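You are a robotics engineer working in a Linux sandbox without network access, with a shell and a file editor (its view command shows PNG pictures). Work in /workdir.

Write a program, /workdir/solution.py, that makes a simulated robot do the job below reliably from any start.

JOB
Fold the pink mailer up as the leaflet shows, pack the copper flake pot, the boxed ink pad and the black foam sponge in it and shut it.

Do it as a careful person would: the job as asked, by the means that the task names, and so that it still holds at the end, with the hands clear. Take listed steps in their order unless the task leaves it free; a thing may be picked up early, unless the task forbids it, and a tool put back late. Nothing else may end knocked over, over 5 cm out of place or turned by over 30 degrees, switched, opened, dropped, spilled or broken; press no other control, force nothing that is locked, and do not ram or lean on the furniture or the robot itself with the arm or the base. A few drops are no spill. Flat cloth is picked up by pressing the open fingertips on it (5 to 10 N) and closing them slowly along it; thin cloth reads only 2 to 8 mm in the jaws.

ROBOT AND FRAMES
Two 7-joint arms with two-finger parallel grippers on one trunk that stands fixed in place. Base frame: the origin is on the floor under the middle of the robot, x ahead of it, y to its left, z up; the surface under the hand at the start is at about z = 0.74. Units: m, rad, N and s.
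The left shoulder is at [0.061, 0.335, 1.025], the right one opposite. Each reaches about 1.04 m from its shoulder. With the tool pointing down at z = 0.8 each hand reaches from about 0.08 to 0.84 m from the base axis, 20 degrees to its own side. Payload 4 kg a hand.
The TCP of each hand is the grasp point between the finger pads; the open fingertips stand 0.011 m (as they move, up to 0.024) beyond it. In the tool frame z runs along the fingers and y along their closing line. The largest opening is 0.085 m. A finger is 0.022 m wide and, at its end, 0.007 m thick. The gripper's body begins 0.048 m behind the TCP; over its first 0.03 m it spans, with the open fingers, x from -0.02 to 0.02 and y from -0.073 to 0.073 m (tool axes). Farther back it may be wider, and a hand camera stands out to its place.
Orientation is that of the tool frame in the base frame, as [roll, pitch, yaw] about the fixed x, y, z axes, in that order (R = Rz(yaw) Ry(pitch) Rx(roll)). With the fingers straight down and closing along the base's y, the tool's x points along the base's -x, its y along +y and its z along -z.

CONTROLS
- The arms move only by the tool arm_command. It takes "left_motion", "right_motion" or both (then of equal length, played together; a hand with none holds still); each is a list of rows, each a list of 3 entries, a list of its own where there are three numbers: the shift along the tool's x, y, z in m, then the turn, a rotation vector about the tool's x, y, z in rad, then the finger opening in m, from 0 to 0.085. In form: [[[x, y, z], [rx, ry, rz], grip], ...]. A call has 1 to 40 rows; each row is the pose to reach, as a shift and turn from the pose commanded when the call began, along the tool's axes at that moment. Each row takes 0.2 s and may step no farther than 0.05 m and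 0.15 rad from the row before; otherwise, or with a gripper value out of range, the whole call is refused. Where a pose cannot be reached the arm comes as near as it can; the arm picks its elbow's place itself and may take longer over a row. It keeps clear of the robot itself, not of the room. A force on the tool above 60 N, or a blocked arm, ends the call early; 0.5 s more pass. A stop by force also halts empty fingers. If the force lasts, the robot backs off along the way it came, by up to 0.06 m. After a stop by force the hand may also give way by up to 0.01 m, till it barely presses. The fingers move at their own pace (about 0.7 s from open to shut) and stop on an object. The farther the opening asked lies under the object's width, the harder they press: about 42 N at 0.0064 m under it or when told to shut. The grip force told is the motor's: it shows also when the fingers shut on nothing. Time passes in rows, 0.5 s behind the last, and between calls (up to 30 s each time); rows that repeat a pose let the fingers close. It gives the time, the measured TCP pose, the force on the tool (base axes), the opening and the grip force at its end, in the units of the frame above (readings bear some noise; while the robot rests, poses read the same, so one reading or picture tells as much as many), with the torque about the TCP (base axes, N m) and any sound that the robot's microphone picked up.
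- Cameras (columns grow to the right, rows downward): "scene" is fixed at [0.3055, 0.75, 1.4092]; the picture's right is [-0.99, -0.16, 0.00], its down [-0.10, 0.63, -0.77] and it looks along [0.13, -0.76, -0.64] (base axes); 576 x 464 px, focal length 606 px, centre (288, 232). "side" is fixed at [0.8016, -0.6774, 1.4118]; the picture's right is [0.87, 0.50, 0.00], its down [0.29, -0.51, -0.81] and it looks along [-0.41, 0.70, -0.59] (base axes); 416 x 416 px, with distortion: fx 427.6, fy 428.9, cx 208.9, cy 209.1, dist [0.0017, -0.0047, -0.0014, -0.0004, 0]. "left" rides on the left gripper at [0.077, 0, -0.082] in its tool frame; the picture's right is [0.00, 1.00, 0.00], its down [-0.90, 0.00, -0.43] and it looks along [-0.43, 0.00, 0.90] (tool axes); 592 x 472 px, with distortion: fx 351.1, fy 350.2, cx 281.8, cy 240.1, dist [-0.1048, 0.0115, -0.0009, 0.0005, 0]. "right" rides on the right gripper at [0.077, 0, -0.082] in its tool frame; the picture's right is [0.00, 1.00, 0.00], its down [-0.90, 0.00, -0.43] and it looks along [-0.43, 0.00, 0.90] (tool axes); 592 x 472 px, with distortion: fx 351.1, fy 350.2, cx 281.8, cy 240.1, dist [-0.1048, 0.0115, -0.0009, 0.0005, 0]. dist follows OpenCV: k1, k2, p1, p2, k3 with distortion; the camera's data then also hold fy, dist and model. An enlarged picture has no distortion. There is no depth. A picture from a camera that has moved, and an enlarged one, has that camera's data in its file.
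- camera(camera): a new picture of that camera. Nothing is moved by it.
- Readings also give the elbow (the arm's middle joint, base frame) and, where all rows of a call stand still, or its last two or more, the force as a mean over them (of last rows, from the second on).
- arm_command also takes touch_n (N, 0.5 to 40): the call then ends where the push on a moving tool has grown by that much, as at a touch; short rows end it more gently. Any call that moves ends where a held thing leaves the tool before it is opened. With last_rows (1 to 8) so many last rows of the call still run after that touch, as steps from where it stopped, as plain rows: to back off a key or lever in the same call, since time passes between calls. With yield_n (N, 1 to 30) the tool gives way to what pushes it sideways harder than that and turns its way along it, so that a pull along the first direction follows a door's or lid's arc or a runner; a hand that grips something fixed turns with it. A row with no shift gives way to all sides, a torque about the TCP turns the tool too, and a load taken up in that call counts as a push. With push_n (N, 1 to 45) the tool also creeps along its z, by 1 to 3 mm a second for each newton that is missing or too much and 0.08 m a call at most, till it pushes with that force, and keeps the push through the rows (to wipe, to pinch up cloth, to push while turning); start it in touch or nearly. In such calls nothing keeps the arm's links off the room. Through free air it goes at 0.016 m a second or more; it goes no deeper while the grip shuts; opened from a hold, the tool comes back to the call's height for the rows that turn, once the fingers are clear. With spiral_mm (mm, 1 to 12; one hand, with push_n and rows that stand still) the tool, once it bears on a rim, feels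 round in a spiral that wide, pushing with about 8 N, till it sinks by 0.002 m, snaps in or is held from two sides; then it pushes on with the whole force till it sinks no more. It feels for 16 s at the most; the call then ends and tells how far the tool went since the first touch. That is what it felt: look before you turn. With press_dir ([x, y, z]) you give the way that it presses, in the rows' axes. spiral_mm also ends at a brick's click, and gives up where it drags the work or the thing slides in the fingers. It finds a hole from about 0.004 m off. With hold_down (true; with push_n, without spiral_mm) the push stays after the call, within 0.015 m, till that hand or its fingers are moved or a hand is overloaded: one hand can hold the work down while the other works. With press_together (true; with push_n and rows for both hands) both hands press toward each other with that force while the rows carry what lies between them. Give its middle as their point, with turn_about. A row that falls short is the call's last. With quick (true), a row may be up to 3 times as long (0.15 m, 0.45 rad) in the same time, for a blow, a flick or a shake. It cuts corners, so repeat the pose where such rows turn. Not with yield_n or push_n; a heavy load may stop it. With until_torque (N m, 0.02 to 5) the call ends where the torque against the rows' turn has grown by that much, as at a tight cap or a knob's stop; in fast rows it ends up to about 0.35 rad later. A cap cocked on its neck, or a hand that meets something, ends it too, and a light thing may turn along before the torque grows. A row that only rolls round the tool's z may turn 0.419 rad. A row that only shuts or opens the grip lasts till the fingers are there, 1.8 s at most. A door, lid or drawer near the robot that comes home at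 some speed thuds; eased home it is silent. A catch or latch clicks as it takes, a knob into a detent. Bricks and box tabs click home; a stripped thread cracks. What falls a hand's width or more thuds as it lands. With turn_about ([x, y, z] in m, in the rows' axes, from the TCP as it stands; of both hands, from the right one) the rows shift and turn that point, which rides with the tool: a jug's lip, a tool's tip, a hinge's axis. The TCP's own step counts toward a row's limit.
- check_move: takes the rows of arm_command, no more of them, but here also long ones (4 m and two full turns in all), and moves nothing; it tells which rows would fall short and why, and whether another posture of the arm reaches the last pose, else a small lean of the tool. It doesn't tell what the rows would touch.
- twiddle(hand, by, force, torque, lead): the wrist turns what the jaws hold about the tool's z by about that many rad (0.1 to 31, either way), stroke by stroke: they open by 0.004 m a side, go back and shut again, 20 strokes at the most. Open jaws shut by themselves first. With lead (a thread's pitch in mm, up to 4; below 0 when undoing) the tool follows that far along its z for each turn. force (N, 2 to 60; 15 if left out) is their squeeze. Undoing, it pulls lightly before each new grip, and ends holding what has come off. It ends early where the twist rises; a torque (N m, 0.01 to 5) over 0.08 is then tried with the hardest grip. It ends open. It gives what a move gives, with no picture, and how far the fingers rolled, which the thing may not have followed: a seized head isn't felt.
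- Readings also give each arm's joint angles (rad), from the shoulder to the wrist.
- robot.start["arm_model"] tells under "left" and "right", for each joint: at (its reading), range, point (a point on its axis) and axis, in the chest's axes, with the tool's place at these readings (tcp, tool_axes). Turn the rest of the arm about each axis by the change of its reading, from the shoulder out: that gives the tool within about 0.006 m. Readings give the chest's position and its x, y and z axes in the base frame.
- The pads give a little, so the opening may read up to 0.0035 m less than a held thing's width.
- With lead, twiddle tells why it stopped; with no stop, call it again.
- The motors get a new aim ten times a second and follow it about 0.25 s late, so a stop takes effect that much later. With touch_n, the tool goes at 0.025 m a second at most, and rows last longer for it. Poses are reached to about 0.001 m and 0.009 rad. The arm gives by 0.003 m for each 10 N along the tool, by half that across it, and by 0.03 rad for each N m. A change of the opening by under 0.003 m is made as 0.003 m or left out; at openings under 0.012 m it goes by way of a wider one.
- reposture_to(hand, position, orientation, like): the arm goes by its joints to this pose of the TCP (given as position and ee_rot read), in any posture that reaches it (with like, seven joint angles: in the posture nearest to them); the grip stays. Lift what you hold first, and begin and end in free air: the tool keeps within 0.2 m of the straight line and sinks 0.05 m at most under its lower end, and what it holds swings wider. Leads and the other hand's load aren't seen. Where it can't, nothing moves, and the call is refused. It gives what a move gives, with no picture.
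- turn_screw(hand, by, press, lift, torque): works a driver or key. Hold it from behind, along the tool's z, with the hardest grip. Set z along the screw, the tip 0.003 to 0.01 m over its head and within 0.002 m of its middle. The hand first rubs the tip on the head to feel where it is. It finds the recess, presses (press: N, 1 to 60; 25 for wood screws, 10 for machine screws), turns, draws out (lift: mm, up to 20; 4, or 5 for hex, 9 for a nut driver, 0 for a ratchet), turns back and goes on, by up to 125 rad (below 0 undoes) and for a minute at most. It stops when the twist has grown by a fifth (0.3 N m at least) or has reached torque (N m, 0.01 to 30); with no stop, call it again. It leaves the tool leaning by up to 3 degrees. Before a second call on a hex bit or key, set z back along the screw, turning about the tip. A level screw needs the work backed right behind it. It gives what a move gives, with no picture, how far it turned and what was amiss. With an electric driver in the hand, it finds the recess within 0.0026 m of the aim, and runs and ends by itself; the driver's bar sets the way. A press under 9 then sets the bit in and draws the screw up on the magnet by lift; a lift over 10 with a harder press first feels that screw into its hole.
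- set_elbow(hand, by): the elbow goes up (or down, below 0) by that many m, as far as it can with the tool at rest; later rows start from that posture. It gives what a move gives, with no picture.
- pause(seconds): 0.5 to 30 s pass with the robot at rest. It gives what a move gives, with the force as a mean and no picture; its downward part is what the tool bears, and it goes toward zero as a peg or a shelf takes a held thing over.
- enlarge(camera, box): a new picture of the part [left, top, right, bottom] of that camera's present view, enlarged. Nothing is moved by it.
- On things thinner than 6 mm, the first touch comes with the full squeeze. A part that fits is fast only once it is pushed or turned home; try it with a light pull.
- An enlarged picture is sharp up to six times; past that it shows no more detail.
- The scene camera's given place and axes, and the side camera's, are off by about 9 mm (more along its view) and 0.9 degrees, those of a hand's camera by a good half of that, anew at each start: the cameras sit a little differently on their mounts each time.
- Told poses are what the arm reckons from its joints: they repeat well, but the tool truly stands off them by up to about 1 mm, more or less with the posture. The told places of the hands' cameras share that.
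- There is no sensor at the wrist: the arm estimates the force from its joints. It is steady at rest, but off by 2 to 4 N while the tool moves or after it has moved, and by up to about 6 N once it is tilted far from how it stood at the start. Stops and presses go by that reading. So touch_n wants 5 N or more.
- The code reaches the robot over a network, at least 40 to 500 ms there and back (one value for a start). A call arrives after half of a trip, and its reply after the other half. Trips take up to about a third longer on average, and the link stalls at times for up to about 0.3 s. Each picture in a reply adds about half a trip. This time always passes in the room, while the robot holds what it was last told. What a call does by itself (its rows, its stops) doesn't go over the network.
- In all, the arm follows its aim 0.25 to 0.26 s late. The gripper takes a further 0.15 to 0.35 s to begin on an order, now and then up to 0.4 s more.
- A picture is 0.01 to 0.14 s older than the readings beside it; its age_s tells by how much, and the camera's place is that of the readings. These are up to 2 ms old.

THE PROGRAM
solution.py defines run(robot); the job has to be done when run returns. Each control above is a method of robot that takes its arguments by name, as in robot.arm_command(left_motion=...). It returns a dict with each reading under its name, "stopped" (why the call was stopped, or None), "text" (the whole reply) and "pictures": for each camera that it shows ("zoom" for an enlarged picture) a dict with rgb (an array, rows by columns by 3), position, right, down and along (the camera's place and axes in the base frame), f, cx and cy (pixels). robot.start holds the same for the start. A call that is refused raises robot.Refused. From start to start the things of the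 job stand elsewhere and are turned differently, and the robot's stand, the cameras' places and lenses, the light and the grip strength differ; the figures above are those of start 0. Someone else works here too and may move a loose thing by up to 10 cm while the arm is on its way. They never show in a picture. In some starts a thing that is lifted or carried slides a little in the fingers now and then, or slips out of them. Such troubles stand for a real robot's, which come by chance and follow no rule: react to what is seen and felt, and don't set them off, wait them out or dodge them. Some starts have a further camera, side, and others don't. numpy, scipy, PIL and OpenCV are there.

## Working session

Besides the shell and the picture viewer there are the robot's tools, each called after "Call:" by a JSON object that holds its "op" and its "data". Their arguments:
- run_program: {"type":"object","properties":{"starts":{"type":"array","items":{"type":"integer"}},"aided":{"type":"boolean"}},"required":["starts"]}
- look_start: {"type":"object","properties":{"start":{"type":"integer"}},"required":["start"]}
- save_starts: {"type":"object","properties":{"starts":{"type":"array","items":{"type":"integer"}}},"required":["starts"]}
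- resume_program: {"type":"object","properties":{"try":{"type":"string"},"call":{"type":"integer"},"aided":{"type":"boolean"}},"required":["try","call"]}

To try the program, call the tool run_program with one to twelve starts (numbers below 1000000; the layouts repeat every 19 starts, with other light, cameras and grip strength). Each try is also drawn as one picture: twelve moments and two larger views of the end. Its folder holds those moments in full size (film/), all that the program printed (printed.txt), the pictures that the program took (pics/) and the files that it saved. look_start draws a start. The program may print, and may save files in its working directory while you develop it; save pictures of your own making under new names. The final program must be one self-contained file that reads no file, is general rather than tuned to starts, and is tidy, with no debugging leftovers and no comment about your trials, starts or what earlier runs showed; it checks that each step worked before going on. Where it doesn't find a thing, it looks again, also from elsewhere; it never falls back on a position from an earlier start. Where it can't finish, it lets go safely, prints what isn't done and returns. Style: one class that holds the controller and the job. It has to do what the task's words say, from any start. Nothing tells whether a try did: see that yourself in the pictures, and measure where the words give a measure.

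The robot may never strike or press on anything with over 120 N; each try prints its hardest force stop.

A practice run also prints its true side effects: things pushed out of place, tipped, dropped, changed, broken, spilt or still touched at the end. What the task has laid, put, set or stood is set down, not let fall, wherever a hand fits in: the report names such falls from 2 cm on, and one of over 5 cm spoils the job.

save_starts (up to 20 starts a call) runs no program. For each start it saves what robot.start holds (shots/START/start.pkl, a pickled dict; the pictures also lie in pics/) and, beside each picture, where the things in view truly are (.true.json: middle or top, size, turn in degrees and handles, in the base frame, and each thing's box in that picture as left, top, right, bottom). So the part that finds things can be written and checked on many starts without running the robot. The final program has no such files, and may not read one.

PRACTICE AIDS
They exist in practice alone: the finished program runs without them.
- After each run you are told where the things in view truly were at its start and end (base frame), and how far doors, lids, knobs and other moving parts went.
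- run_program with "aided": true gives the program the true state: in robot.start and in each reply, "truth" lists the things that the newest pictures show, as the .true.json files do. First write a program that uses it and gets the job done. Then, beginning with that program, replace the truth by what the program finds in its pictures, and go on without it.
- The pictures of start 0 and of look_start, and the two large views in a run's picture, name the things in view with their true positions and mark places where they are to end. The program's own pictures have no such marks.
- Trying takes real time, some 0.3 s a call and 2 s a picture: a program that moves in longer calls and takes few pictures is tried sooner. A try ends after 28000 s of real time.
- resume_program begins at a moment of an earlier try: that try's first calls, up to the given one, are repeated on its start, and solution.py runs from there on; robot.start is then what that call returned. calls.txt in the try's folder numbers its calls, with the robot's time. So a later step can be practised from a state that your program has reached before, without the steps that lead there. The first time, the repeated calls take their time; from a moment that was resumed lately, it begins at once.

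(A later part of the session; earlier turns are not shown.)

```bash
cd /workdir && wc -l dev/head.py dev/vis.py dev/body.py dev/st.py dev/dbg.py && cat dev/head.py && cat dev/st.py
```

```text
   93 dev/head.py
  175 dev/vis.py
  322 dev/body.py
  477 dev/st.py
   92 dev/dbg.py
 1159 total
import re
from contextlib import suppress
from functools import partial
from itertools import product

import cv2
import numpy as np
from scipy.optimize import least_squares
from scipy.spatial.transform import Rotation

A = np.array
DOWN = np.diag([-1.0, 1.0, -1.0])
LEFT, RIGHT = 1, -1
HAND = {LEFT: "left", RIGHT: "right"}
OPEN = 0.085
CARD = 0.003
TABLE = 0.74
BENCH = A([0.49, 0.0, TABLE])  # where both arms reach every fold
POT, INK_PAD, SPONGE = "copper flake pot", "boxed ink pad", "black foam sponge"
# kind -> its place in the mailer, its length and width, the lean that keeps the hand off the open lid
GOODS = {POT: ((0.027, 0.024), 0.037, 0.037, 15),
         SPONGE: ((0.024, -0.031), 0.05, 0.024, 15),
         INK_PAD: ((-0.018, 0.014), 0.035, 0.035, 0)}
FLOOR = (110, 170)  # the mailer's floor, in millimetres


def rot(axis, degrees):
    return Rotation.from_euler(axis, degrees, degrees=True).as_matrix()


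def blank_panels():
    """The mailer's panels: name -> (parent, hinge point, hinge axis, outline).

    Coordinates are those of the flat blank: u runs from the middle of the base
    toward the lid, v to the left. A positive turn about the axis folds inward.
    """
    def oblong(u0, u1, v0, v1):
        return [(u0, v0), (u1, v0), (u1, v1), (u0, v1)]

    tuck = [(229.5, 77.5), (270, 77.5), (282, 71), (286.5, 59)]
    panels = {
        "base": (None, (0, 0), (0, 1), oblong(-56.5, 56.5, -93.5, 93.5)),
        "front": ("base", (-56.5, 0), (0, 1), oblong(-120, -56.5, -90, 90)),
        "back": ("base", (56.5, 0), (0, -1), oblong(56.5, 120, -90, 90)),
        "lid": ("back", (120, 0), (0, -1), oblong(120, 229.5, -82, 82)),
        "tuck": ("lid", (229.5, 0), (0, -1), tuck + [(u, -v) for u, v in tuck[::-1]]),
    }
    ear = [(117.5, 90), (115.5, 119), (102, 142.5), (63, 142.5), (60, 139), (60, 90)]
    wing = [(123, 82), (126, 94), (132, 105), (141, 117), (152, 127), (168, 136.5),
            (204, 136.5), (223, 82)]
    for s in HAND:
        for name, parent, hinge, outline in (
                ("front ear", "front", 90, [(-u, v) for u, v in ear]),
                ("back ear", "back", 90, ear),
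                ("outer", "base", 93.5, oblong(-58, 58, 93.5, 156.5)),
                ("top", ("outer", s), 156.5, oblong(-54, 54, 156.5, 163.5)),
                ("inner", ("top", s), 163.5, [(-54, 163.5), (54, 163.5), (51.5, 224), (-51.5, 224)]),
                ("wing", "lid", 82, wing)):
            panels[name, s] = (parent, (0, s * hinge), (s, 0), [(u, s * v) for u, v in outline])
    return {name: (parent, A([*point, 1.5]) / 1000, A([*axis, 0.0]), A(outline) / 1000)
            for name, (parent, point, axis, outline) in panels.items()}


PANELS = blank_panels()


def panel_frame(name, folds):
    """Turn and shift that carry a panel from the flat blank to its folded place."""
    parent, point, axis, _ = PANELS[name]
    if parent is None:
        return np.eye(3), np.zeros(3)
    turn, shift = panel_frame(parent, folds)
    own = cv2.Rodrigues(axis * np.radians(folds.get(name, 0.0)))[0]
    return turn @ own, shift + turn @ (point - own @ point)


def tool(s, yaw, out=0.0, back=0.0):
    """Fingers down, spun by yaw, the hand leaning to side s and toward the lid."""
    return rot("x", -s * out) @ rot("y", back) @ rot("z", s * yaw) @ DOWN


def finger_length(grip):
    """How far the fingertips stand beyond the TCP."""
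    return float(np.interp(grip, [0, 0.02, 0.04, 0.055, 0.07, 0.085],
                           [0.024, 0.024, 0.0224, 0.0199, 0.016, 0.0108]))


def finger_reach(turn, grip, way):
    """How far the fingertips' foremost corner stands out from their middle along way."""
    x, y, z = turn.T @ way
    return 0.011 * abs(x) + max((grip / 2 + 0.004) * abs(y), (grip / 2 + 0.0067) * abs(y) - 0.001 * z)


    # ---- goods

    @staticmethod
    def over_thing(place, height, closing, lean, width, grip):
        """The pose that grips a thing of that width along the direction closing, the hand leaning toward its camera."""
        turn = rot("z", closing - 90) @ rot("y", -lean) @ DOWN
        return A([*place, TABLE + height + 0.007]) - turn @ [0, 0, finger_length(width)], turn, grip

    def pick_up(self, kind, lean):
        """Find one of the goods afresh and grip it. Gives the hand and its closing direction."""
        thing = self.look_closer(self.goods.pop(kind)["middle"], kind) if kind in self.goods else None
        if thing is None:
            self.find_goods([kind])
            thing = self.goods[kind]
        place, width = thing["middle"], GOODS[kind][2]
        s = LEFT if place[1] > 0 else RIGHT
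        corners = mailer_corners(*self.origin[:2], self.heading, self.folds)
        others = [good["middle"] for good in self.goods.values() if good is not thing] + list(corners[corners[:, 2] > TABLE + 0.02, :2])

        def merit(closing):
            reach = 0.04 * rot("z", closing)[:2, 0]
            room = min([0.05] + [np.linalg.norm(place + way * reach - other) for way in (1, -1) for other in others])
            return room - 1e-5 * abs(s * (closing - 90) - 60)

        spins = (s * (thing["angle"] + A([0, 180] if kind == SPONGE else [0, 90, 180, 270])) + 20) % 360 - 20
        for closing in sorted((90 + s * spin for spin in spins if spin < 295), key=merit, reverse=True):
            pose = self.over_thing(place, 0, closing, lean, width, width + 0.028)
            if self.reaches({s: [self.raised(pose, 0.09), pose]}):
                break
        else:
            raise RuntimeError("the " + kind + " is out of reach")
        self.go(s, self.raised(pose, 0.09), self.raised(pose, 0.035))
        if not self.go(s, pose, step=0.01, touch_n=14):
            raise RuntimeError("a finger landed on something beside the " + kind)
        self.grip(s, width - (0.012 if kind == SPONGE else 0.009))
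        self.note("picked", s)  #D
        if kind != SPONGE and self.opening(s) < self.aim[s][2] + 0.002:
            raise RuntimeError("the fingers missed the " + kind)
        self.picked = s, self.aim[s]
        return s, closing

    def set_down(self, s, pose, leeway):
        """Lower what the hand holds until it stands, at most leeway short of the pose."""
        self.go(s, self.raised(pose, leeway + 0.008), step=0.02, carrying=True)
        self.go(s, self.raised(pose, -0.0005), step=0.01, carrying=True, touch_n=10)
        self.note("set", s)  #D
        if self.aim[s][0][2] > pose[0][2] + leeway:
            raise RuntimeError("something is in the way below")
        self.picked = None

    def in_the_way(self, place):
        """Whether the blank, as it is turned round, or a folding hand would sweep a place."""
        centres = (self.origin[:2], BENCH[:2], (min(self.origin[0], 0.45), 0))
        return any(np.linalg.norm(place - centre) < room for centre, room in zip(centres, (0.34, 0.42, 0.38)))

    def put_aside(self, kind):
        start = self.goods[kind]["middle"]
        spots = [A([x, np.sign(start[1]) * y]) for x in np.arange(0.36, 0.66, 0.02) for y in np.arange(0.4, 0.54, 0.02)]
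        spots = [spot for spot in spots if not self.in_the_way(0.97 * spot) and free_table(self.overview, spot)
                 and all(np.linalg.norm(spot - good["middle"]) > 0.11 for name, good in self.goods.items() if name != kind)]
        if not spots:
            raise RuntimeError("no room to put the " + kind + " aside")
        spot = min(spots, key=lambda spot: np.linalg.norm(spot - start))
        s, closing = self.pick_up(kind, 0)
        width = GOODS[kind][2]
        pose = self.over_thing(spot, 0, closing, 0, width, self.aim[s][2])
        self.go(s, self.raised(self.aim[s], 0.04), self.raised(pose, 0.04), step=0.02, carrying=True)
        self.set_down(s, pose, 0.015)
        self.let_go(s, width + 0.02, 0.09)
        del self.goods[kind]
        self.look_closer(spot, kind)

    def clear_table(self):
        if len(self.goods) < len(GOODS):
            self.find_goods(GOODS, self.overview)
        for kind in sorted(GOODS, key=lambda kind: -abs(self.goods[kind]["middle"][1])):
            if self.in_the_way(self.goods[kind]["middle"]):
                self.put_aside(kind)

    def table_is_clear(self):
        return all(kind in self.goods and not self.in_the_way(self.goods[kind]["middle"]) for kind in GOODS)

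    def is_packed(self, kind):
        """Look into the mailer: the floor shows whether one more thing lies on it."""
        view, = self.photograph({LEFT: self.viewpoint(self.origin + self.axes @ [-0.01, 0, 0], tool(LEFT, 90, out=13), 0.37)})
        grid = np.dstack([*(np.indices(FLOOR) - A(FLOOR)[:, None, None] / 2) / 1000, np.full(FLOOR, 0.02)])
        pixels = project(view, self.origin + grid @ self.axes.T)
        taken = (sample(view, "pink", pixels) < 0.14) & (sample(view, "clear", pixels) > 0.99)
        floor = cv2.morphologyEx(taken.astype(np.float32), cv2.MORPH_OPEN, np.ones((7, 7)))
        self.note("contents", view, floor)  #D
        self.park(LEFT)
        if floor.sum() > self.floor.sum() + 450:
            self.packed.add(kind)
        self.floor = floor
        return kind in self.packed

    def slot(self, kind):
        """The thing's own place in the mailer or, if that is taken, the freest one that the hand fits into."""
        own, length, width, lean = GOODS[kind]
        crowd = cv2.blur(self.floor, (int(1000 * width) + 16, int(1000 * length)))
        u, v = (np.indices(FLOOR) - A(FLOOR)[:, None, None] / 2) / 1000
        fits = (u > length / 2 - 0.046) & (u < (0.049 - length / 2 if lean else -0.01)) & (np.abs(v) < 0.046 - width / 2)
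        best = np.argmin(np.where(fits, np.maximum(crowd - 0.03, 0) + np.hypot(u - own[0], v - own[1]), np.inf))
        return A([u.flat[best], v.flat[best], 0.0]), crowd.flat[best] > 0.03

    def pack(self, kind):
        *_, width, lean = GOODS[kind]
        spot, crowded = self.slot(kind)
        s, _ = self.pick_up(kind, lean)
        pose = self.over_thing((self.origin + self.axes @ spot)[:2], CARD, self.heading + 90, lean, width, self.aim[s][2])
        above = self.raised(pose, 0.085)
        beside = above[0] + self.axes @ [-0.02, s * 0.16, 0], *above[1:]
        self.go(s, self.raised(self.aim[s], 0.06), beside, above, step=0.03, carrying=True)
        self.set_down(s, pose, 0.035 if crowded else 0.015)
        if crowded and self.opening(s) > self.aim[s][2] + 0.002:
            self.packed.add(kind)
        self.grip(s, (width if kind == SPONGE else self.opening(s)) + 0.007)
        self.go(s, (*above[:2], self.aim[s][2]), (*beside[:2], self.aim[s][2]), step=0.02)

    # ---- folds

    def on_base(self, s, v, lean):
        """Both fingertips on the base, the hand leaning away from the front wall."""
        spin = (180 + s * self.heading + 42) % 360 - 42
        turn = rot("z", s * (np.clip(spin, -20, 295) - spin)) @ tool(s, 180, back=lean)
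        return self.against([0.03, v, CARD], [0, 0, -1], turn, OPEN)

    def hold_base(self, s, pose):
        self.go(s, self.upright_over(s, pose, 0.14), self.raised(pose, 0.04), self.raised(pose, 0.005))
        self.go(s, self.raised(pose, -0.008), step=0.006)
        self.bear_down(s, 42)

    def front_finger(self, s, lean, tilt=0.0):
        """The shut fingers' back toward the front wall, in the spin that suits this wrist."""
        return rot("y", lean) @ tool(s, 90 if 0 <= (90 + s * self.heading) % 360 < 200 else 270, out=tilt)

    def at_front_edge(self, s, v, angle, radius, height=-0.0015):
        a = np.radians(angle)
        return self.at([-0.0632 - radius * np.cos(a), v, height + radius * np.sin(a)], self.front_finger(s, 3), 0.0)

    def lift_front_edge(self, s, v):
        """Push on the front wall's cut edge and lift it by friction, so that a finger can get under."""
        tip = partial(self.at_front_edge, s, v)
        self.go(s, tip(0, 0.07, 0.12), tip(0, 0.07, 0.006))
        self.go(s, tip(0, 0.07), tip(0, 0.048), step=0.004)
        self.note("preload", s)  #D
        self.go(s, *[tip(a, 0.048) for a in range(5, 56, 10)], step=0.004)
        self.go(s, tip(55, 0.07), tip(40, 0.1), step=0.02)

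    def front_sweep(self, s, v, tilt, to):
        """The way in behind the front wall, and the arc that pushes it round."""
        turn, start = self.front_finger(s, -25, tilt), self.folds["front"]
        arc = [self.behind("front", (-0.107, v), {"front": a}, turn) for a in np.linspace(max(20, start - 25), to, 10)]
        if start < 45:
            way_in = [self.against([u, v, z], [0, 0, -1], turn, 0.0) for u, z in ((-0.135, 0.04), (-0.133, 0.0005), (-0.112, 0.0005))]
        else:
            way_in = [(arc[0][0] + self.axes @ [-0.02, 0, z], *arc[0][1:]) for z in (0.05, 0.01)]
        return [self.upright_over(s, way_in[0], 0.08), *way_in], arc

    def plan_front(self, lean, to):
        """Which hand pushes the front wall, where along it and how tilted, and the pose of the hand that holds the base."""
        first = RIGHT if (self.origin + self.axes @ [0.3, 0, 0])[1] > 0 else LEFT
        for less, tilt, side, s in product((0, 7), (0, 20, -20, 35, -35), (1, -1), (first, -first)):
            v, hold = side * s * 0.035, self.on_base(-s, side * s * 0.015, lean - less)
            way_in, arc = self.front_sweep(s, v, tilt, to)
            lift = [self.at_front_edge(s, v, 0, 0.07, height) for height in (0.12, 0)] * (self.folds["front"] < 6)
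            if self.reaches({-s: [self.upright_over(-s, hold, 0.14), self.raised(hold, 0.04), hold], s: lift + way_in + arc[::3]}):
                self.note("plan", s, v, tilt)  #D
                return s, v, tilt, hold
        raise RuntimeError("the front wall is out of reach")

    def push_front(self, lean, to):
        s, v, tilt, hold = self.plan_front(lean, to)
        self.hold_base(-s, hold)
        if self.folds["front"] < 6:
            self.lift_front_edge(s, v)
            self.locate({"front": 12}, [s])
            if self.folds["front"] < 4.5:
                raise RuntimeError("the front wall's edge did not lift")
        way_in, arc = self.front_sweep(s, v, tilt, to)
        self.go(s, *way_in[:2])
        self.go(s, *way_in[2:], *arc, step=0.015)
        self.note("pushed", s)  #D
        self.go(s, *arc[-2:0:-1], self.raised(arc[1], 0.06), step=0.02)
        self.ease_off(-s)

    def front_grip(self, s, v, slant, fold, grip=0.0, gap=0.0):
        return self.astride(s, "front", (-0.085, s * v), {"front": fold}, slant, grip, gap)

    def pinch_front(self, s, v, slant, fold):
        """Take the front wall by its faces, as a handle; that stands it up and draws the base along."""
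        pose = partial(self.front_grip, s, v, slant, fold)
        self.origin = self.origin - 0.045 * (np.cos(np.radians(self.folds["front"])) - np.cos(np.radians(fold))) * self.axes[:, 0]
        self.go(s, self.raised(pose(0.05, 0.05), 0.04), pose(0.05, 0.05), pose(0.05))
        self.pinch(s)
        return pose

    def pinch(self, s):
        self.grip(s, 0.0)
        if not 0.001 < self.opening(s) < 0.007:
            raise RuntimeError("the fingers did not close on the card")

    def slide_to(self, s, pose, origin):
        """Slide the mailer, held in pose(), to origin and turn it square to the robot."""
        start, heading, stops = self.origin, self.heading, []
        for k in np.linspace(0, 1, 2 + int(abs(heading) / 5))[1:]:
            self.origin, self.heading = start + min(2 * k, 1) * (origin - start), heading * (1 - k)
            stops.append(pose())
        self.go(s, *stops, step=0.015, pace=0.08)

    def plan_handle(self):
        """A hand, a place on the front wall and a slant in which it can take the wall and turn the mailer square."""
        first = LEFT if self.heading > 0 else RIGHT
        for slant, s in product((0, 20, -20), (first, -first)):
            v = 0.03 if slant >= 0 else -0.03
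            pose = self.front_grip(s, v, slant, 88)
            if s * self.heading > -100 and self.reaches({s: [self.raised(pose, 0.1), pose]}):
                self.note("plan", s, v, slant)  #D
                return s, v, slant
        raise RuntimeError("the front wall is out of reach")

    def square_up(self):
        s, v, slant = self.plan_handle()
        self.slide_to(s, self.pinch_front(s, v, slant, 88), A([min(self.origin[0], 0.45), 0, TABLE]))
        self.let_go(s)

    def is_square(self):
        return abs(self.heading) < 8 and abs(self.origin[1]) < 0.03 and self.origin[0] < 0.5

    def crease_back(self, s=RIGHT):
        """One hand tips the blank by its front wall, so that the other can take the back wall and fold it."""
        def pose(fold, grip=0.0, gap=0.0, roll=0.0):
            return self.rolled(self.astride(s, "back", (0.1, s * 0.082), {"back": fold}, 62, grip, gap), -s, roll)

        level = self.pinch_front(-s, 0.04, 0, 88)()
        ready = pose(0, 0.05, 0.08, 17)
        self.move({-s: [self.rolled(level, -s, 17)], s: [self.raised(ready, 0.1)]})
        self.go(s, ready, pose(0, 0.05, 0, 17))
        self.pinch(s)
        for fold, roll in ((15, 17), (30, 11), (45, 5), (60, 0)):
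            self.move({s: [pose(fold, roll=roll)], -s: [self.rolled(level, -s, roll)]}, pace=0.07)
        self.let_go(-s)
        self.park(-s)
        self.go(s, pose(75), pose(90))
        self.slide_to(s, lambda: pose(90), BENCH)
        self.go(s, *map(pose, np.linspace(90, 138, 6)), step=0.02)
        self.note("back", s)  #D
        self.go(s, *map(pose, np.linspace(130, 75, 6)))
        self.let_go(s, distance=0.08)
        self.park(s)
        self.settle_arms()

    def push_ear(self, s, wall, upright):
        """Push an ear right round against its wall, so that it stays square when it springs back."""
        ear = (wall + " ear", s)

        def pose(fold):
            if wall == "front":
                u, out, back = -0.09, np.interp(fold, [-60, 20], [0, 48]), np.interp(fold, [-60, 20, 175], [0, 15, 20])
            else:
                u, out, back = 0.086, np.interp(fold, [0, 175], [60, 56]), np.interp(fold, [0, 175], [0, -12])
            return self.behind(ear, (u, s * 0.127), {wall: upright, ear: fold}, tool(s, 20, out, back))

        first = min(self.folds[ear] - 30, 30)
        self.go(s, self.raised(self.drawn_back(pose(first), 0.06), 0.03), self.drawn_back(pose(first), 0.06), pose(first))
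        self.go(s, *map(pose, np.linspace(first, 178, 15)), step=0.02)
        self.note("ear", s)  #D
        self.go(s, pose(150), pose(120), pose(90), self.drawn_back(pose(80), 0.07), step=0.02)

    def fold_front_ear(self, s):
        self.slide_to(-s, self.pinch_front(-s, 0.06, 10, 85), BENCH)
        self.push_ear(s, "front", 85)
        self.let_go(-s)

    def lid_pose(self, s, fold, grip=0.0, gap=0.0):
        """The hand astride the lid's side; the lid's own crease gives a little as the back wall is raised by it."""
        folds = {"back": fold, "lid": np.interp(fold, [55, 87], [0, 3.5])}
        return self.astride(s, "lid", (0.2, s * 0.072), folds, 70, grip, gap)

    def hold_lid(self, s, to):
        start = self.folds["back"] + 0.5 * self.folds["lid"]
        ready = self.lid_pose(s, start, 0.06, 0.09)
        self.go(s, self.raised(ready, 0.05), ready, self.lid_pose(s, start, 0.06))
        self.pinch(s)
        self.go(s, *[self.lid_pose(s, fold) for fold in np.linspace(start, to, 4)], step=0.02)
        self.slide_to(s, lambda: self.lid_pose(s, to), BENCH)

    def fold_back_ear(self, s):
        self.hold_lid(-s, 75)
        self.push_ear(s, "back", 75)
        self.let_go(-s, distance=0.09)

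    def side_finger(self, s, point, lean, grip=0.0):
        """The pose with the inner fingertip at point and the hand leaning outward."""
        return self.at(point, tool(s, 0 if grip else 10, out=lean), grip, (0, -s * (grip / 2 + 0.003), 0))

    @staticmethod
    def side_spot(s, outer, curl):
        """Where a fingertip bears on the inner wall as the side is rolled."""
        frame, shift = panel_frame(("inner", s), {("outer", s): outer, ("top", s): curl / 2, ("inner", s): curl / 2})
        return frame @ [-0.012, s * 0.2, -0.003] + shift

    def side_astride(self, s, curl):
        point, lean = self.side_spot(s, 90, curl), np.interp(curl, [50, 90, 135, 180], [58, 36, 14, 0])
        return self.side_finger(s, point, lean, (0.098 - s * point[1]) / np.cos(np.radians(lean)) - 0.006)

    def roll_side(self, s):
        """Sweep side s up and over until the jaws are astride it; the other hand tips the blank to let a finger under."""
        level = self.aim[-s]
        ready, under = (self.side_finger(s, [-0.012, s * v, 0.012], 52) for v in (0.245, 0.2))
        arc = [self.side_finger(s, self.side_spot(s, a, a / 2), 52) for a in (22, 36, 50)]
        arc += [self.side_finger(s, self.side_spot(s, 50 + 38 * k, 25 + 25 * k), 52 + 6 * k, 0.012 + 0.045 * k) for k in np.linspace(0, 1, 10)]
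        self.move({-s: [self.rolled(level, -s, 7)], s: [self.raised(ready, 0.08), ready]})
        self.go(s, under, step=0.02)
        self.move({-s: [level], s: arc[:1]}, step=0.015)
        self.go(s, *arc[1:], step=0.02)
        self.note("side88")  #D
        self.go(-s, self.lid_pose(-s, 87), step=0.01)
        self.go(s, *[self.side_astride(s, curl) for curl in range(55, 151, 5)])
        self.note("side180")  #D

    def clamp_pose(self, s, height, grip=0.0075):
        """The jaws deep astride a rolled side wall, pitched so that the palm lies over its top."""
        return *self.at([0.015, s * 0.0902, height], tool(s, 0, back=-35), 0.0)[:2], grip

    def press_tabs(self, s):
        """With the wall pinched lightly, the palm presses its tabs down into their slots."""
        self.go(s, *[self.clamp_pose(s, -0.005)] * 3, step=0.003)
        self.note("seat", s)  #D
        self.go(s, self.clamp_pose(s, 0.016), step=0.01)

    def prop_front(self, s):
        """Push the front wall upright, so that the corner of its ear no longer holds up the side wall's top."""
        def pose(fold):
            return self.behind("front", (-0.108, -s * 0.012), {"front": fold}, tool(s, 0, out=52, back=-10))

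        ready = self.drawn_back(pose(65), 0.08)
        self.go(s, self.raised(ready, 0.08), ready, pose(65))
        self.go(s, pose(96), step=0.008)
        self.go(s, pose(70), self.drawn_back(pose(65), 0.15))

    def fold_side(self, s):
        self.hold_lid(-s, 72)
        self.clicks = 0
        self.roll_side(s)
        self.go(s, self.clamp_pose(s, 0.019, 0.04), *[self.clamp_pose(s, 0.021)] * 5, step=0.01)
        self.note("deep", s)  #D
        self.press_tabs(s)
        self.let_go(-s, distance=0.09)
        if not self.clicks:
            self.prop_front(-s)
            self.press_tabs(s)
        self.let_go(s, 0.03, 0.08)

    def push_tuck(self, s):
        def pose(fold):
            return self.behind("tuck", (0.272, s * 0.03), {"back": 87, "lid": 3.5, "tuck": fold}, tool(s, 90, out=15))

        self.go(s, self.raised(pose(-25), 0.06), pose(-25))
        self.go(s, *map(pose, np.linspace(-25, 118, 10)), step=0.02)
        self.go(s, pose(90), pose(60), self.raised(pose(45), 0.04), step=0.02)

    def pinch_wing(self, s, folds):
        """One finger leads the wing round while the other backs the lid, until the two are pinched flat."""
        lid, corner = panel_frame("lid", folds)
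        turn = lid @ rot("y", 90) @ tool(s, 90, out=75)

        def pose(fold):
            a = np.radians(fold)
            inward, aside = 0.04 * np.sin(a) - 0.004 * np.cos(a), 0.04 * np.cos(a) + 0.003 * np.sin(a)
            grip = max(inward, 0.0) + 0.001
            return self.at(lid @ [0.183, s * (0.082 + aside), min(inward, 0) + grip / 2 - 0.001] + corner, turn, grip if grip > 0.012 else 0.0)

        ready = self.drawn_back(pose(-30), 0.05)
        self.go(s, self.raised(ready, 0.12), ready, pose(-30))
        self.go(s, *map(pose, np.linspace(-30, 100, 14)), *map(pose, np.linspace(105, 175, 15)), step=0.02)
        self.grip(s, 0.0)
        self.note("wing", s)  #D
        self.go(s, *map(pose, np.linspace(165, 80, 8)), self.drawn_back(pose(80), 0.04), step=0.02)

    def fold_tuck_and_wing(self):
        self.settle_arms()
        self.hold_lid(LEFT, 87)
        self.push_tuck(RIGHT)
        self.park(RIGHT)
        self.pinch_wing(RIGHT, {"back": 87, "lid": 3.5})
        self.let_go(LEFT, distance=0.09)

    def steady_box(self, s):
        """Two fingertips press on the outer edge of a side wall's top, clear of the lid's way."""
        pose = self.at([-0.02, s * 0.099, 0.0655], tool(s, 270, out=15), 0.05)
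        self.go(s, self.raised(pose, 0.1), self.raised(pose, 0.008))
        self.go(s, self.raised(pose, -0.003), step=0.005)
        self.bear_down(s, 18)

    def fold_last_wing(self):
        self.steady_box(RIGHT)
        self.pinch_wing(LEFT, {"back": self.folds["back"], "lid": self.folds["lid"]})
        self.ease_off(RIGHT)

    def over_corner(self, s, lid, tuck, on_tuck, on_lid):
        """One fingertip on the tuck flap and the other on the lid, at these distances from their crease."""
        folds = {"back": 89, "lid": lid, "tuck": tuck}
        front, back = (frame @ [0.2295 + distance, s * 0.03, 0] + shift
                       for (frame, shift), distance in ((panel_frame("tuck", folds), on_tuck), (panel_frame("lid", folds), -on_lid)))
        span = back - front
        lean, grip = min(np.degrees(np.arctan2(-span[2], span[0])), np.interp(lid, [5, 35], [0, 20])), np.linalg.norm(span)
        return self.at(front + rot("y", lean) @ [grip / 2, 0, 0], tool(s, 270, back=lean), grip)

    def shut_lid(self, s=LEFT):
        """The open jaws ride on the corner of lid and tuck flap, and steer the flap in behind the front wall."""
        def press(lid):
            frame, shift = panel_frame("lid", {"back": 89, "lid": lid})
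            return self.at(frame @ [0.195, s * 0.03, 0] + shift - [0.032, 0, 0], tool(s, 270), 0.06)

        self.steady_box(-s)
        stages = [(-12, 50, 0.018, 0.02), (0, 59, 0.018, 0.02), (15, 62, 0.02, 0.02), (30, 70, 0.025, 0.025), (42, 90, 0.03, 0.032),
                  (52, 107, 0.032, 0.038), (60, 110, 0.032, 0.04), (68, 107, 0.027, 0.04), (75, 102, 0.018, 0.04)]
        poses = [self.over_corner(s, *stage) for stage in stages]
        self.go(s, self.raised(poses[0], 0.04), poses[0])
        self.go(s, *poses[1:], step=0.008, pace=0.06)
        self.note("lid75")  #D
        self.go(s, press(76), press(85), press(93), step=0.006)
        self.note("home")  #D
        self.go(s, self.raised(press(90), 0.05), step=0.01)
        self.ease_off(-s)

    # ---- the job

    def steps(self):
        """The steps in their order: name, action, the folds it should leave and any further check."""
        yield "clear room round the blank", self.clear_table, {}, self.table_is_clear
        yield "raise the front wall", partial(self.push_front, 16, 125), {"front": 62}
        yield "turn the blank square", self.square_up, {}, self.is_square
        yield "crease the front wall", partial(self.push_front, 30, 170), {"front": 84, **{("front ear", s): -36 for s in HAND}}
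        yield "raise the back wall", self.crease_back, {"back": 60}
        for wall, fold in (("front", self.fold_front_ear), ("back", self.fold_back_ear)):
            for s in HAND:
                yield f"fold the {HAND[s]} {wall} ear", partial(fold, s), {(wall + " ear", s): 90}
        for s in (RIGHT, LEFT):
            rolled = {"front": 89, "back": 88, ("outer", s): 90, ("top", s): 89, ("inner", s): 91}
            yield f"roll the {HAND[s]} side wall", partial(self.fold_side, s), rolled
        for kind in GOODS:
            yield "pack the " + kind, partial(self.pack, kind), {}, partial(self.is_packed, kind)
        yield "fold the tuck flap and the right wing", self.fold_tuck_and_wing, {"tuck": 64, ("wing", RIGHT): 98}
        yield "fold the left wing", self.fold_last_wing, {("wing", LEFT): 98}
        shut = {"back": 89, "lid": 90, "tuck": 89, ("wing", LEFT): 95, ("wing", RIGHT): 95}
        yield "shut the lid", self.shut_lid, shut, lambda: self.folds["back"] + self.folds["lid"] > 175

    def attempt(self, name, action, folds, check=lambda: True):
        """Do a step, look whether it worked, and do it again if not."""
        for _ in range(4):
            try:
                action()
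            except self.troubles as trouble:
                print(f"While trying to {name}: {trouble}")
                self.back_off()
            self.locate(folds)
            if all(self.folds[panel] > fold - 11 for panel, fold in folds.items() if fold > 0) and check():
                return
            self.note("again")  #D
        raise RuntimeError("could not " + name)

    def run(self):
        steps = list(self.steps())
        try:
            self.survey()
            while steps:
                self.note("step", steps[0][0])  #D
                self.attempt(*steps[0])
                del steps[0]
            print("The mailer is folded, packed and shut.")
        except self.troubles as trouble:
            self.note("abort")  #D
            with suppress(*self.troubles):
                self.back_off()
            print(f"Stopped: {trouble}. Not done: " + "; ".join(step[0] for step in steps))
```

```bash
cd /workdir && cat dev/body.py
```

```text
class Job:
    def __init__(self, robot):
        self.robot = robot
        self.reply = robot.start
        self.aim = {s: (*self.measured(s), float(np.clip(self.opening(s), 0, OPEN))) for s in HAND}
        self.mounts = {s: np.zeros(6) for s in HAND}
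        self.origin, self.heading = BENCH, 0.0
        self.folds = {name: 0.0 for name in PANELS if name != "base"}
        self.overview = []
        self.goods = {}  # those on the table, as last seen
        self.picked = None  # the hand that carries one, and the pose it was taken in
        self.packed = set()
        self.floor = np.zeros(FLOOR, np.float32)  # where the mailer's floor is taken
        self.clicks = 0
        self.troubles = (RuntimeError, robot.Refused)

    # ---- arms

    def measured(self, s):
        angles = self.reply[HAND[s] + "_ee_rot"]
        return A(self.reply[HAND[s] + "_position"]), Rotation.from_euler("xyz", angles).as_matrix()

    def opening(self, s):
        return self.reply[HAND[s] + "_opening"]

    def force(self, s):
        return A(self.reply[HAND[s] + "_wrist_force"])

    @staticmethod
    def swing_and_spin(s, turn):
        """Split an orientation into its lean and a spin within the wrist's range."""
        axis = np.cross([0, 0, -1.0], turn[:, 2])
        size = np.linalg.norm(axis)
        swing = axis * (np.arctan2(size, -turn[2, 2]) / size if size > 1e-9 else 0)
        flat = cv2.Rodrigues(swing)[0].T @ turn @ DOWN
        spin = np.degrees(np.arctan2(flat[1, 0], flat[0, 0]))
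        return swing, s * ((s * spin + 45) % 360 - 45)

    def rows(self, s, stops, step, pace):
        """Poses from the present aim through the stops, at most step and pace apart."""
        poses, last = [], self.aim[s]
        for stop in stops:
            (swing0, spin0), (swing1, spin1) = (self.swing_and_spin(s, p[1]) for p in (last, stop))
            angle = np.linalg.norm(swing1 - swing0) + np.radians(abs(spin1 - spin0))
            count = int(max(np.linalg.norm(stop[0] - last[0]) / step, angle / pace)) + 1
            for k in np.arange(1, count + 1) / count:
                turn = cv2.Rodrigues(swing0 + k * (swing1 - swing0))[0] @ rot("z", spin0 + k * (spin1 - spin0)) @ DOWN
                poses.append((last[0] + k * (stop[0] - last[0]), turn, stop[2]))
            last = stop
        return poses

    def motions(self, paths):
        """Each hand's poses as the rows of a command."""
        def row(aim, place, turn, grip):
            return [(aim[1].T @ (place - aim[0])).tolist(), Rotation.from_matrix(aim[1].T @ turn).as_rotvec().tolist(), float(grip)]

        return {HAND[s] + "_motion": [row(self.aim[s], *pose) for pose in path] for s, path in paths.items()}

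    def reaches(self, stops):
        """Whether the hands could go through their stops, one hand after the other."""
        paths = {s: self.rows(s, own, 0.25, 0.7) for s, own in stops.items()}
        length, waited = sum(map(len, paths.values())), 0
        for s, path in paths.items():
            paths[s] = ([self.aim[s]] * waited + path + path[-1:] * length)[:length]
            waited += len(path)
        try:
            return "short" not in self.robot.check_move(**self.motions(paths))["text"]
        except self.robot.Refused:
            return False

    def move(self, stops, step=0.04, pace=0.12, carrying=False, **options):
        """Lead each hand through its stops. Tells whether it got there without the touch asked for.

        Card that slides off the fingers reads as a lost load, which ends a move only when carrying.
        """
        hitches = 0
        while stops:
            paths = {s: self.rows(s, own, step, pace) for s, own in stops.items()}
            length, before = min(40, max(map(len, paths.values()))), dict(self.aim)
            parts = {s: (path + path[-1:] * length)[:length] for s, path in paths.items()}
            self.reply = self.robot.arm_command(**self.motions(parts), **options)
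            self.aim.update({s: part[-1] for s, part in parts.items()})
            text = self.reply["text"]
            self.clicks += sum(line.count("click") for line in text.splitlines() if line.startswith("heard"))
            hitch = re.search(r"(?:stopped in|out of reach.*?) row (\d+).*", text)
            if not hitch and not self.reply["stopped"]:
                stops = {s: path[length:] for s, path in paths.items() if path[length:]}
                continue
            row, reason = (int(hitch[1]), hitch[0]) if hitch else (length, str(self.reply["stopped"]))
            for s in HAND if self.reply["stopped"] else paths:
                self.aim[s] = (*self.measured(s), paths[s][min(row, len(paths[s])) - 1][2] if s in paths else before[s][2])
            slid, short = "held thing" in reason, re.search(r"short by ([\d.]+) m", reason)
            hitches += 1
            if "touch_n" in options and not slid and not short:
                return False
            if slid and carrying:
                self.picked = None
            if hitches > 8 or not (slid and not carrying or short and float(short[1]) < 0.02):
                raise RuntimeError(reason)
            stops = {s: paths[s][min(row, len(paths[s])) - slid:] if s in paths else [before[s]] * slid for s in HAND}
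            stops = {s: own for s, own in stops.items() if own}
        return True

    def go(self, s, *stops, **options):
        return self.move({s: stops}, **options)

    def grip(self, s, grip):
        self.go(s, *[(*self.aim[s][:2], grip)] * 4)

    def let_go(self, s, grip=0.04, distance=0.06):
        self.grip(s, grip)
        self.go(s, self.drawn_back(self.aim[s], distance))

    def way_out(self, s):
        """Stops that take a hand straight up, then out to its own side."""
        return [self.raised(self.aim[s], max(0.0, 1.0 - self.aim[s][0][2])), (A([0.42, s * 0.36, 1.02]), tool(s, 90), self.aim[s][2])]

    def park(self, *sides):
        self.move({s: self.way_out(s) for s in sides})

    def settle_arms(self):
        """Give both arms the posture from which the wrists have most room."""
        for s in HAND:
            place, turn = A([0.42, s * 0.36, 1.02]), tool(s, 90)
            self.reply = self.robot.reposture_to(
                hand=HAND[s], position=place.tolist(), orientation=Rotation.from_matrix(turn).as_euler("xyz").tolist(),
                like=[0.0, 0.25, 0.0, 1.6, 0.0, 1.3, 1.5])
            self.aim[s] = (place, turn, self.aim[s][2])

    def back_off(self):
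        """Set down what is carried, let go of the card and clear both hands."""
        if self.picked:
            (s, pose), self.picked = self.picked, None
            with suppress(*self.troubles):
                self.go(s, self.raised(self.aim[s], max(0.0, 0.87 - self.aim[s][0][2])), self.raised(pose, 0.1), step=0.02)
                self.set_down(s, pose, 0.03)
        for s in HAND:
            with suppress(*self.troubles):
                if self.aim[s][0][2] < 0.98:
                    self.let_go(s, float(np.clip(self.opening(s) + 0.012, 0.025, OPEN)), 0.08)
        for s in HAND:
            with suppress(*self.troubles):
                self.park(s)
        self.settle_arms()

    def bear_down(self, s, newtons):
        """Lower a hand that is in touch until it presses with about that force."""
        for _ in range(4):
            missing = newtons - self.force(s)[2]
            if missing < 3:
                break
            self.go(s, self.raised(self.aim[s], -min(missing / 2800, 0.012)), step=0.006)

    def ease_off(self, s):
        """Take the load off a pressing hand, then lift it and set it upright."""
        pose = (*self.measured(s), self.aim[s][2])
        self.go(s, self.raised(pose, 0.005), self.raised(pose, 0.02), step=0.01)
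        self.go(s, self.raised(pose, 0.04), self.upright_over(s, pose, 0.14))

    # ---- poses, given in the mailer's frame

    @property
    def axes(self):
        return rot("z", self.heading)

    def at(self, tip, turn, grip, offset=(0, 0, 0)):
        """The pose that puts the middle of the fingertips (plus offset, in tool axes) at tip."""
        turn = self.axes @ turn
        return self.origin + self.axes @ A(tip, float) - turn @ (A(offset) + [0, 0, finger_length(grip)]), turn, grip

    def against(self, point, way, turn, grip):
        """The pose in which the fingertips, pushing along way, just reach point."""
        way = A(way, float)
        return self.at(A(point) - way * finger_reach(turn, grip, way), turn, grip)

    def behind(self, panel, uv, folds, turn):
        """The shut fingertips on the outer face of a panel, at its flat coordinates uv."""
        frame, shift = panel_frame(panel, folds)
        return self.against(frame @ [*uv, 0] + shift, frame[:, 2], turn, 0.0)

    def astride(self, s, panel, uv, folds, slant, grip, gap=0.0):
        """The fingertips either side of a wall at uv, come from its free edge and slant degrees from side s."""
        axis = PANELS[panel][2]
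        frame, shift = panel_frame(panel, folds)
        z = -np.cos(np.radians(slant)) * np.cross([0, 0, 1.0], axis) - np.sin(np.radians(slant)) * A([0, s, 0])
        y = A([0, 0, -s * axis[1]])
        return *self.at(frame @ (A([*uv, CARD / 2]) - gap * z) + shift, frame @ np.c_[np.cross(y, z), y, z], 0.0)[:2], grip

    def rolled(self, pose, s, degrees):
        """A pose carried round the blank's edge on side s, which lifts the other side."""
        turn = self.axes @ rot("x", -s * degrees) @ self.axes.T
        pivot = self.origin + self.axes @ [0, s * 0.145, 0]
        return pivot + turn @ (pose[0] - pivot), turn @ pose[1], pose[2]

    @staticmethod
    def raised(pose, height):
        return pose[0] + [0, 0, height], pose[1], pose[2]

    def upright_over(self, s, pose, height):
        return pose[0] + [0, 0, height], rot("z", self.swing_and_spin(s, pose[1])[1]) @ DOWN, pose[2]

    @staticmethod
    def drawn_back(pose, distance):
        return pose[0] - distance * pose[1][:, 2], pose[1], pose[2]

    # ---- looking

    @staticmethod
    def viewpoint(target, turn, distance):
        """The pose from which the hand's camera sees target that far off, clear of the fingers."""
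        return A(target) - turn @ (A([0.077, 0, -0.082]) + distance * A([-0.22, 0, 0.975])), turn, 0.0

    def photograph(self, poses, via=False):
        """Views from these poses of the hands, which may go by way of their parking places."""
        self.move({s: self.way_out(s) * via + [pose, pose] for s, pose in poses.items()})
        views = [dict(read_picture(self.robot.camera(camera=HAND[s])["pictures"][HAND[s]]), side=s) for s in poses]
        return [remounted(view, self.mounts[view["side"]]) for view in views]

    def overlook(self, x, y=0.22, distance=0.5):
        lean = np.interp(x, [0.37, 0.65], [8, -16])
        return self.photograph({s: self.viewpoint([x, s * y, TABLE], tool(s, 0, back=lean), distance) for s in HAND})

    def survey(self):
        """Find the flat blank, and learn from its outline how the hands' cameras sit on their mounts."""
        self.settle_arms()
        self.mounts = {s: np.zeros(6) for s in HAND}
        views = self.overlook(0.37) + self.overlook(0.57)
        x, y, heading = search_mailer(views, BENCH[:2], {}, range(-180, 180, 5))
        middle = A([x, y, TABLE]) + rot("z", heading) @ [0.05, 0, 0]
        self.park(LEFT, RIGHT)
        for s in HAND:
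            for yaw in (0, 90, 180):
                views += self.photograph({s: self.viewpoint(middle, tool(s, yaw, out=15, back=-8), 0.36)})
            self.park(s)

        def scene(values):
            corners = mailer_corners(*values[:3], {})
            return [(remounted(view, values[3:9] if view["side"] == LEFT else values[9:]), corners) for view in views]

        spreads = A([0.02, 0.02, 5] + ([0.005] * 3 + [0.01] * 3) * 2)
        values, met = fit_outline(scene, [x, y, heading] + [0] * 12, spreads, (24, 14, 8, 5, 4))
        self.note("survey", met, values)  #D
        if met < 0.8:
            raise RuntimeError("the flat blank was not found")
        self.origin, self.heading = A([*values[:2], TABLE]), values[2]
        self.mounts = {LEFT: values[3:9], RIGHT: values[9:]}
        self.overview = [view for view, _ in scene(values)[:4]]

    def fit_mailer(self, views, place, folds):
        """The share of the outline met, and the place and folds that meet it best, starting from those given."""
        def scene(values):
            corners = mailer_corners(*values[:3], dict(zip(folds, values[3:])))
            return [(view, corners) for view in views]

        spreads = A([0.015, 0.015, 5] + [2 if abs(angle) < 4 else 6 for angle in folds.values()])
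        values, met = fit_outline(scene, [*place, *folds.values()], spreads, (24, 14, 8, 5, 4))
        return met, values

    def locate(self, expected=(), sides=tuple(HAND)):
        """Measure the mailer's place and folds; expected names those that should have changed."""
        guesses = [{**self.folds, **{name: self.folds[name] + share * (fold - self.folds[name]) for name, fold in dict(expected).items()}}
                   for share in ((1, 0, 0.5) if expected else (1,))]
        for lean, distance in ((38, 0.42), (24, 0.5), (50, 0.45)):
            corners = mailer_corners(*self.origin[:2], self.heading, guesses[0])
            middle = (corners.min(0) + corners.max(0)) / 2
            middle[2], back = TABLE + 0.03, np.interp(middle[0], [0.53, 0.7], [0, -20])
            views = self.photograph({s: self.viewpoint(middle, tool(s, 90, lean, back), distance) for s in sides}, via=True)
            fits = []
            for folds in guesses:
                if not fits or fits[0][0] < 0.95:
                    fits.append(self.fit_mailer(views, (*self.origin[:2], self.heading), folds))
            if max(fit[0] for fit in fits) < 0.75:
                headings = self.heading + np.arange(-60, 61, 6)
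                fits += [self.fit_mailer(views, search_mailer(views, self.origin[:2], folds, headings), folds) for folds in guesses[:2]]
            met, values = max(fits, key=lambda fit: fit[0])
            self.note("locate", met, values, views)  #D
            if met > 0.65:
                self.origin, self.heading = A([*values[:2], TABLE]), (values[2] + 180) % 360 - 180
                self.folds = dict(zip(self.folds, values[3:]))
                self.park(*sides)
                return
        raise RuntimeError("the mailer was not recognised")

    def look_closer(self, place, kind=None):
        """The thing nearest to a place, seen from just above it, or None."""
        for distance in (0.24, 0.4, 0.24, 0.24):
            s = LEFT if place[1] > 0 else RIGHT
            if self.aim[-s][0][2] < 1.0 or s * self.aim[-s][0][1] > -0.3:
                self.park(-s)
            view, = self.photograph({s: self.viewpoint([*place, TABLE + 0.015], tool(s, 90, out=5), distance)})
            things = [thing for thing in find_things(view) if kind in (None, thing["kind"])]
            thing = min(things, key=lambda thing: np.linalg.norm(thing["middle"] - place), default=None)
            self.note("thing", thing, view)  #D
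            if thing is None or np.linalg.norm(thing["middle"] - place) > 0.14:
                if distance > 0.3:
                    break
            elif distance < 0.3 and np.linalg.norm(thing["middle"] - place) < 0.025:
                self.goods[thing["kind"]] = thing
                return thing
            else:
                place = thing["middle"]
        return None

    def find_goods(self, kinds, views=()):
        """Search the table, in the views given and then in new ones, until these goods are found."""
        for row in (None, (0.37,), (0.57,), (0.3, 0.3, 0.38), (0.5, 0.3, 0.38), (0.65, 0.3, 0.38), (0.4, 0.5, 0.38), (0.6, 0.5, 0.38)):
            if row:
                self.park(LEFT, RIGHT)
                views = self.overlook(*row)
            tried = []
            for thing in sorted((thing for view in views for thing in find_things(view)), key=lambda thing: thing["middle"][0]):
                place = thing["middle"]
                known = tried + [good["middle"] for good in self.goods.values()]
                inside = all(np.abs((place - self.origin[:2]) @ self.axes[:2, :2]) < [0.06, 0.095])
                near = np.hypot(place[0], abs(place[1]) - 0.2) < 0.75
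                if near and not inside and all(np.linalg.norm(place - other) > 0.035 for other in known):
                    tried.append(place)
                    self.look_closer(place)
                if set(kinds) <= set(self.goods):
                    return
        raise RuntimeError("not found: " + ", ".join(set(kinds) - set(self.goods)))
```

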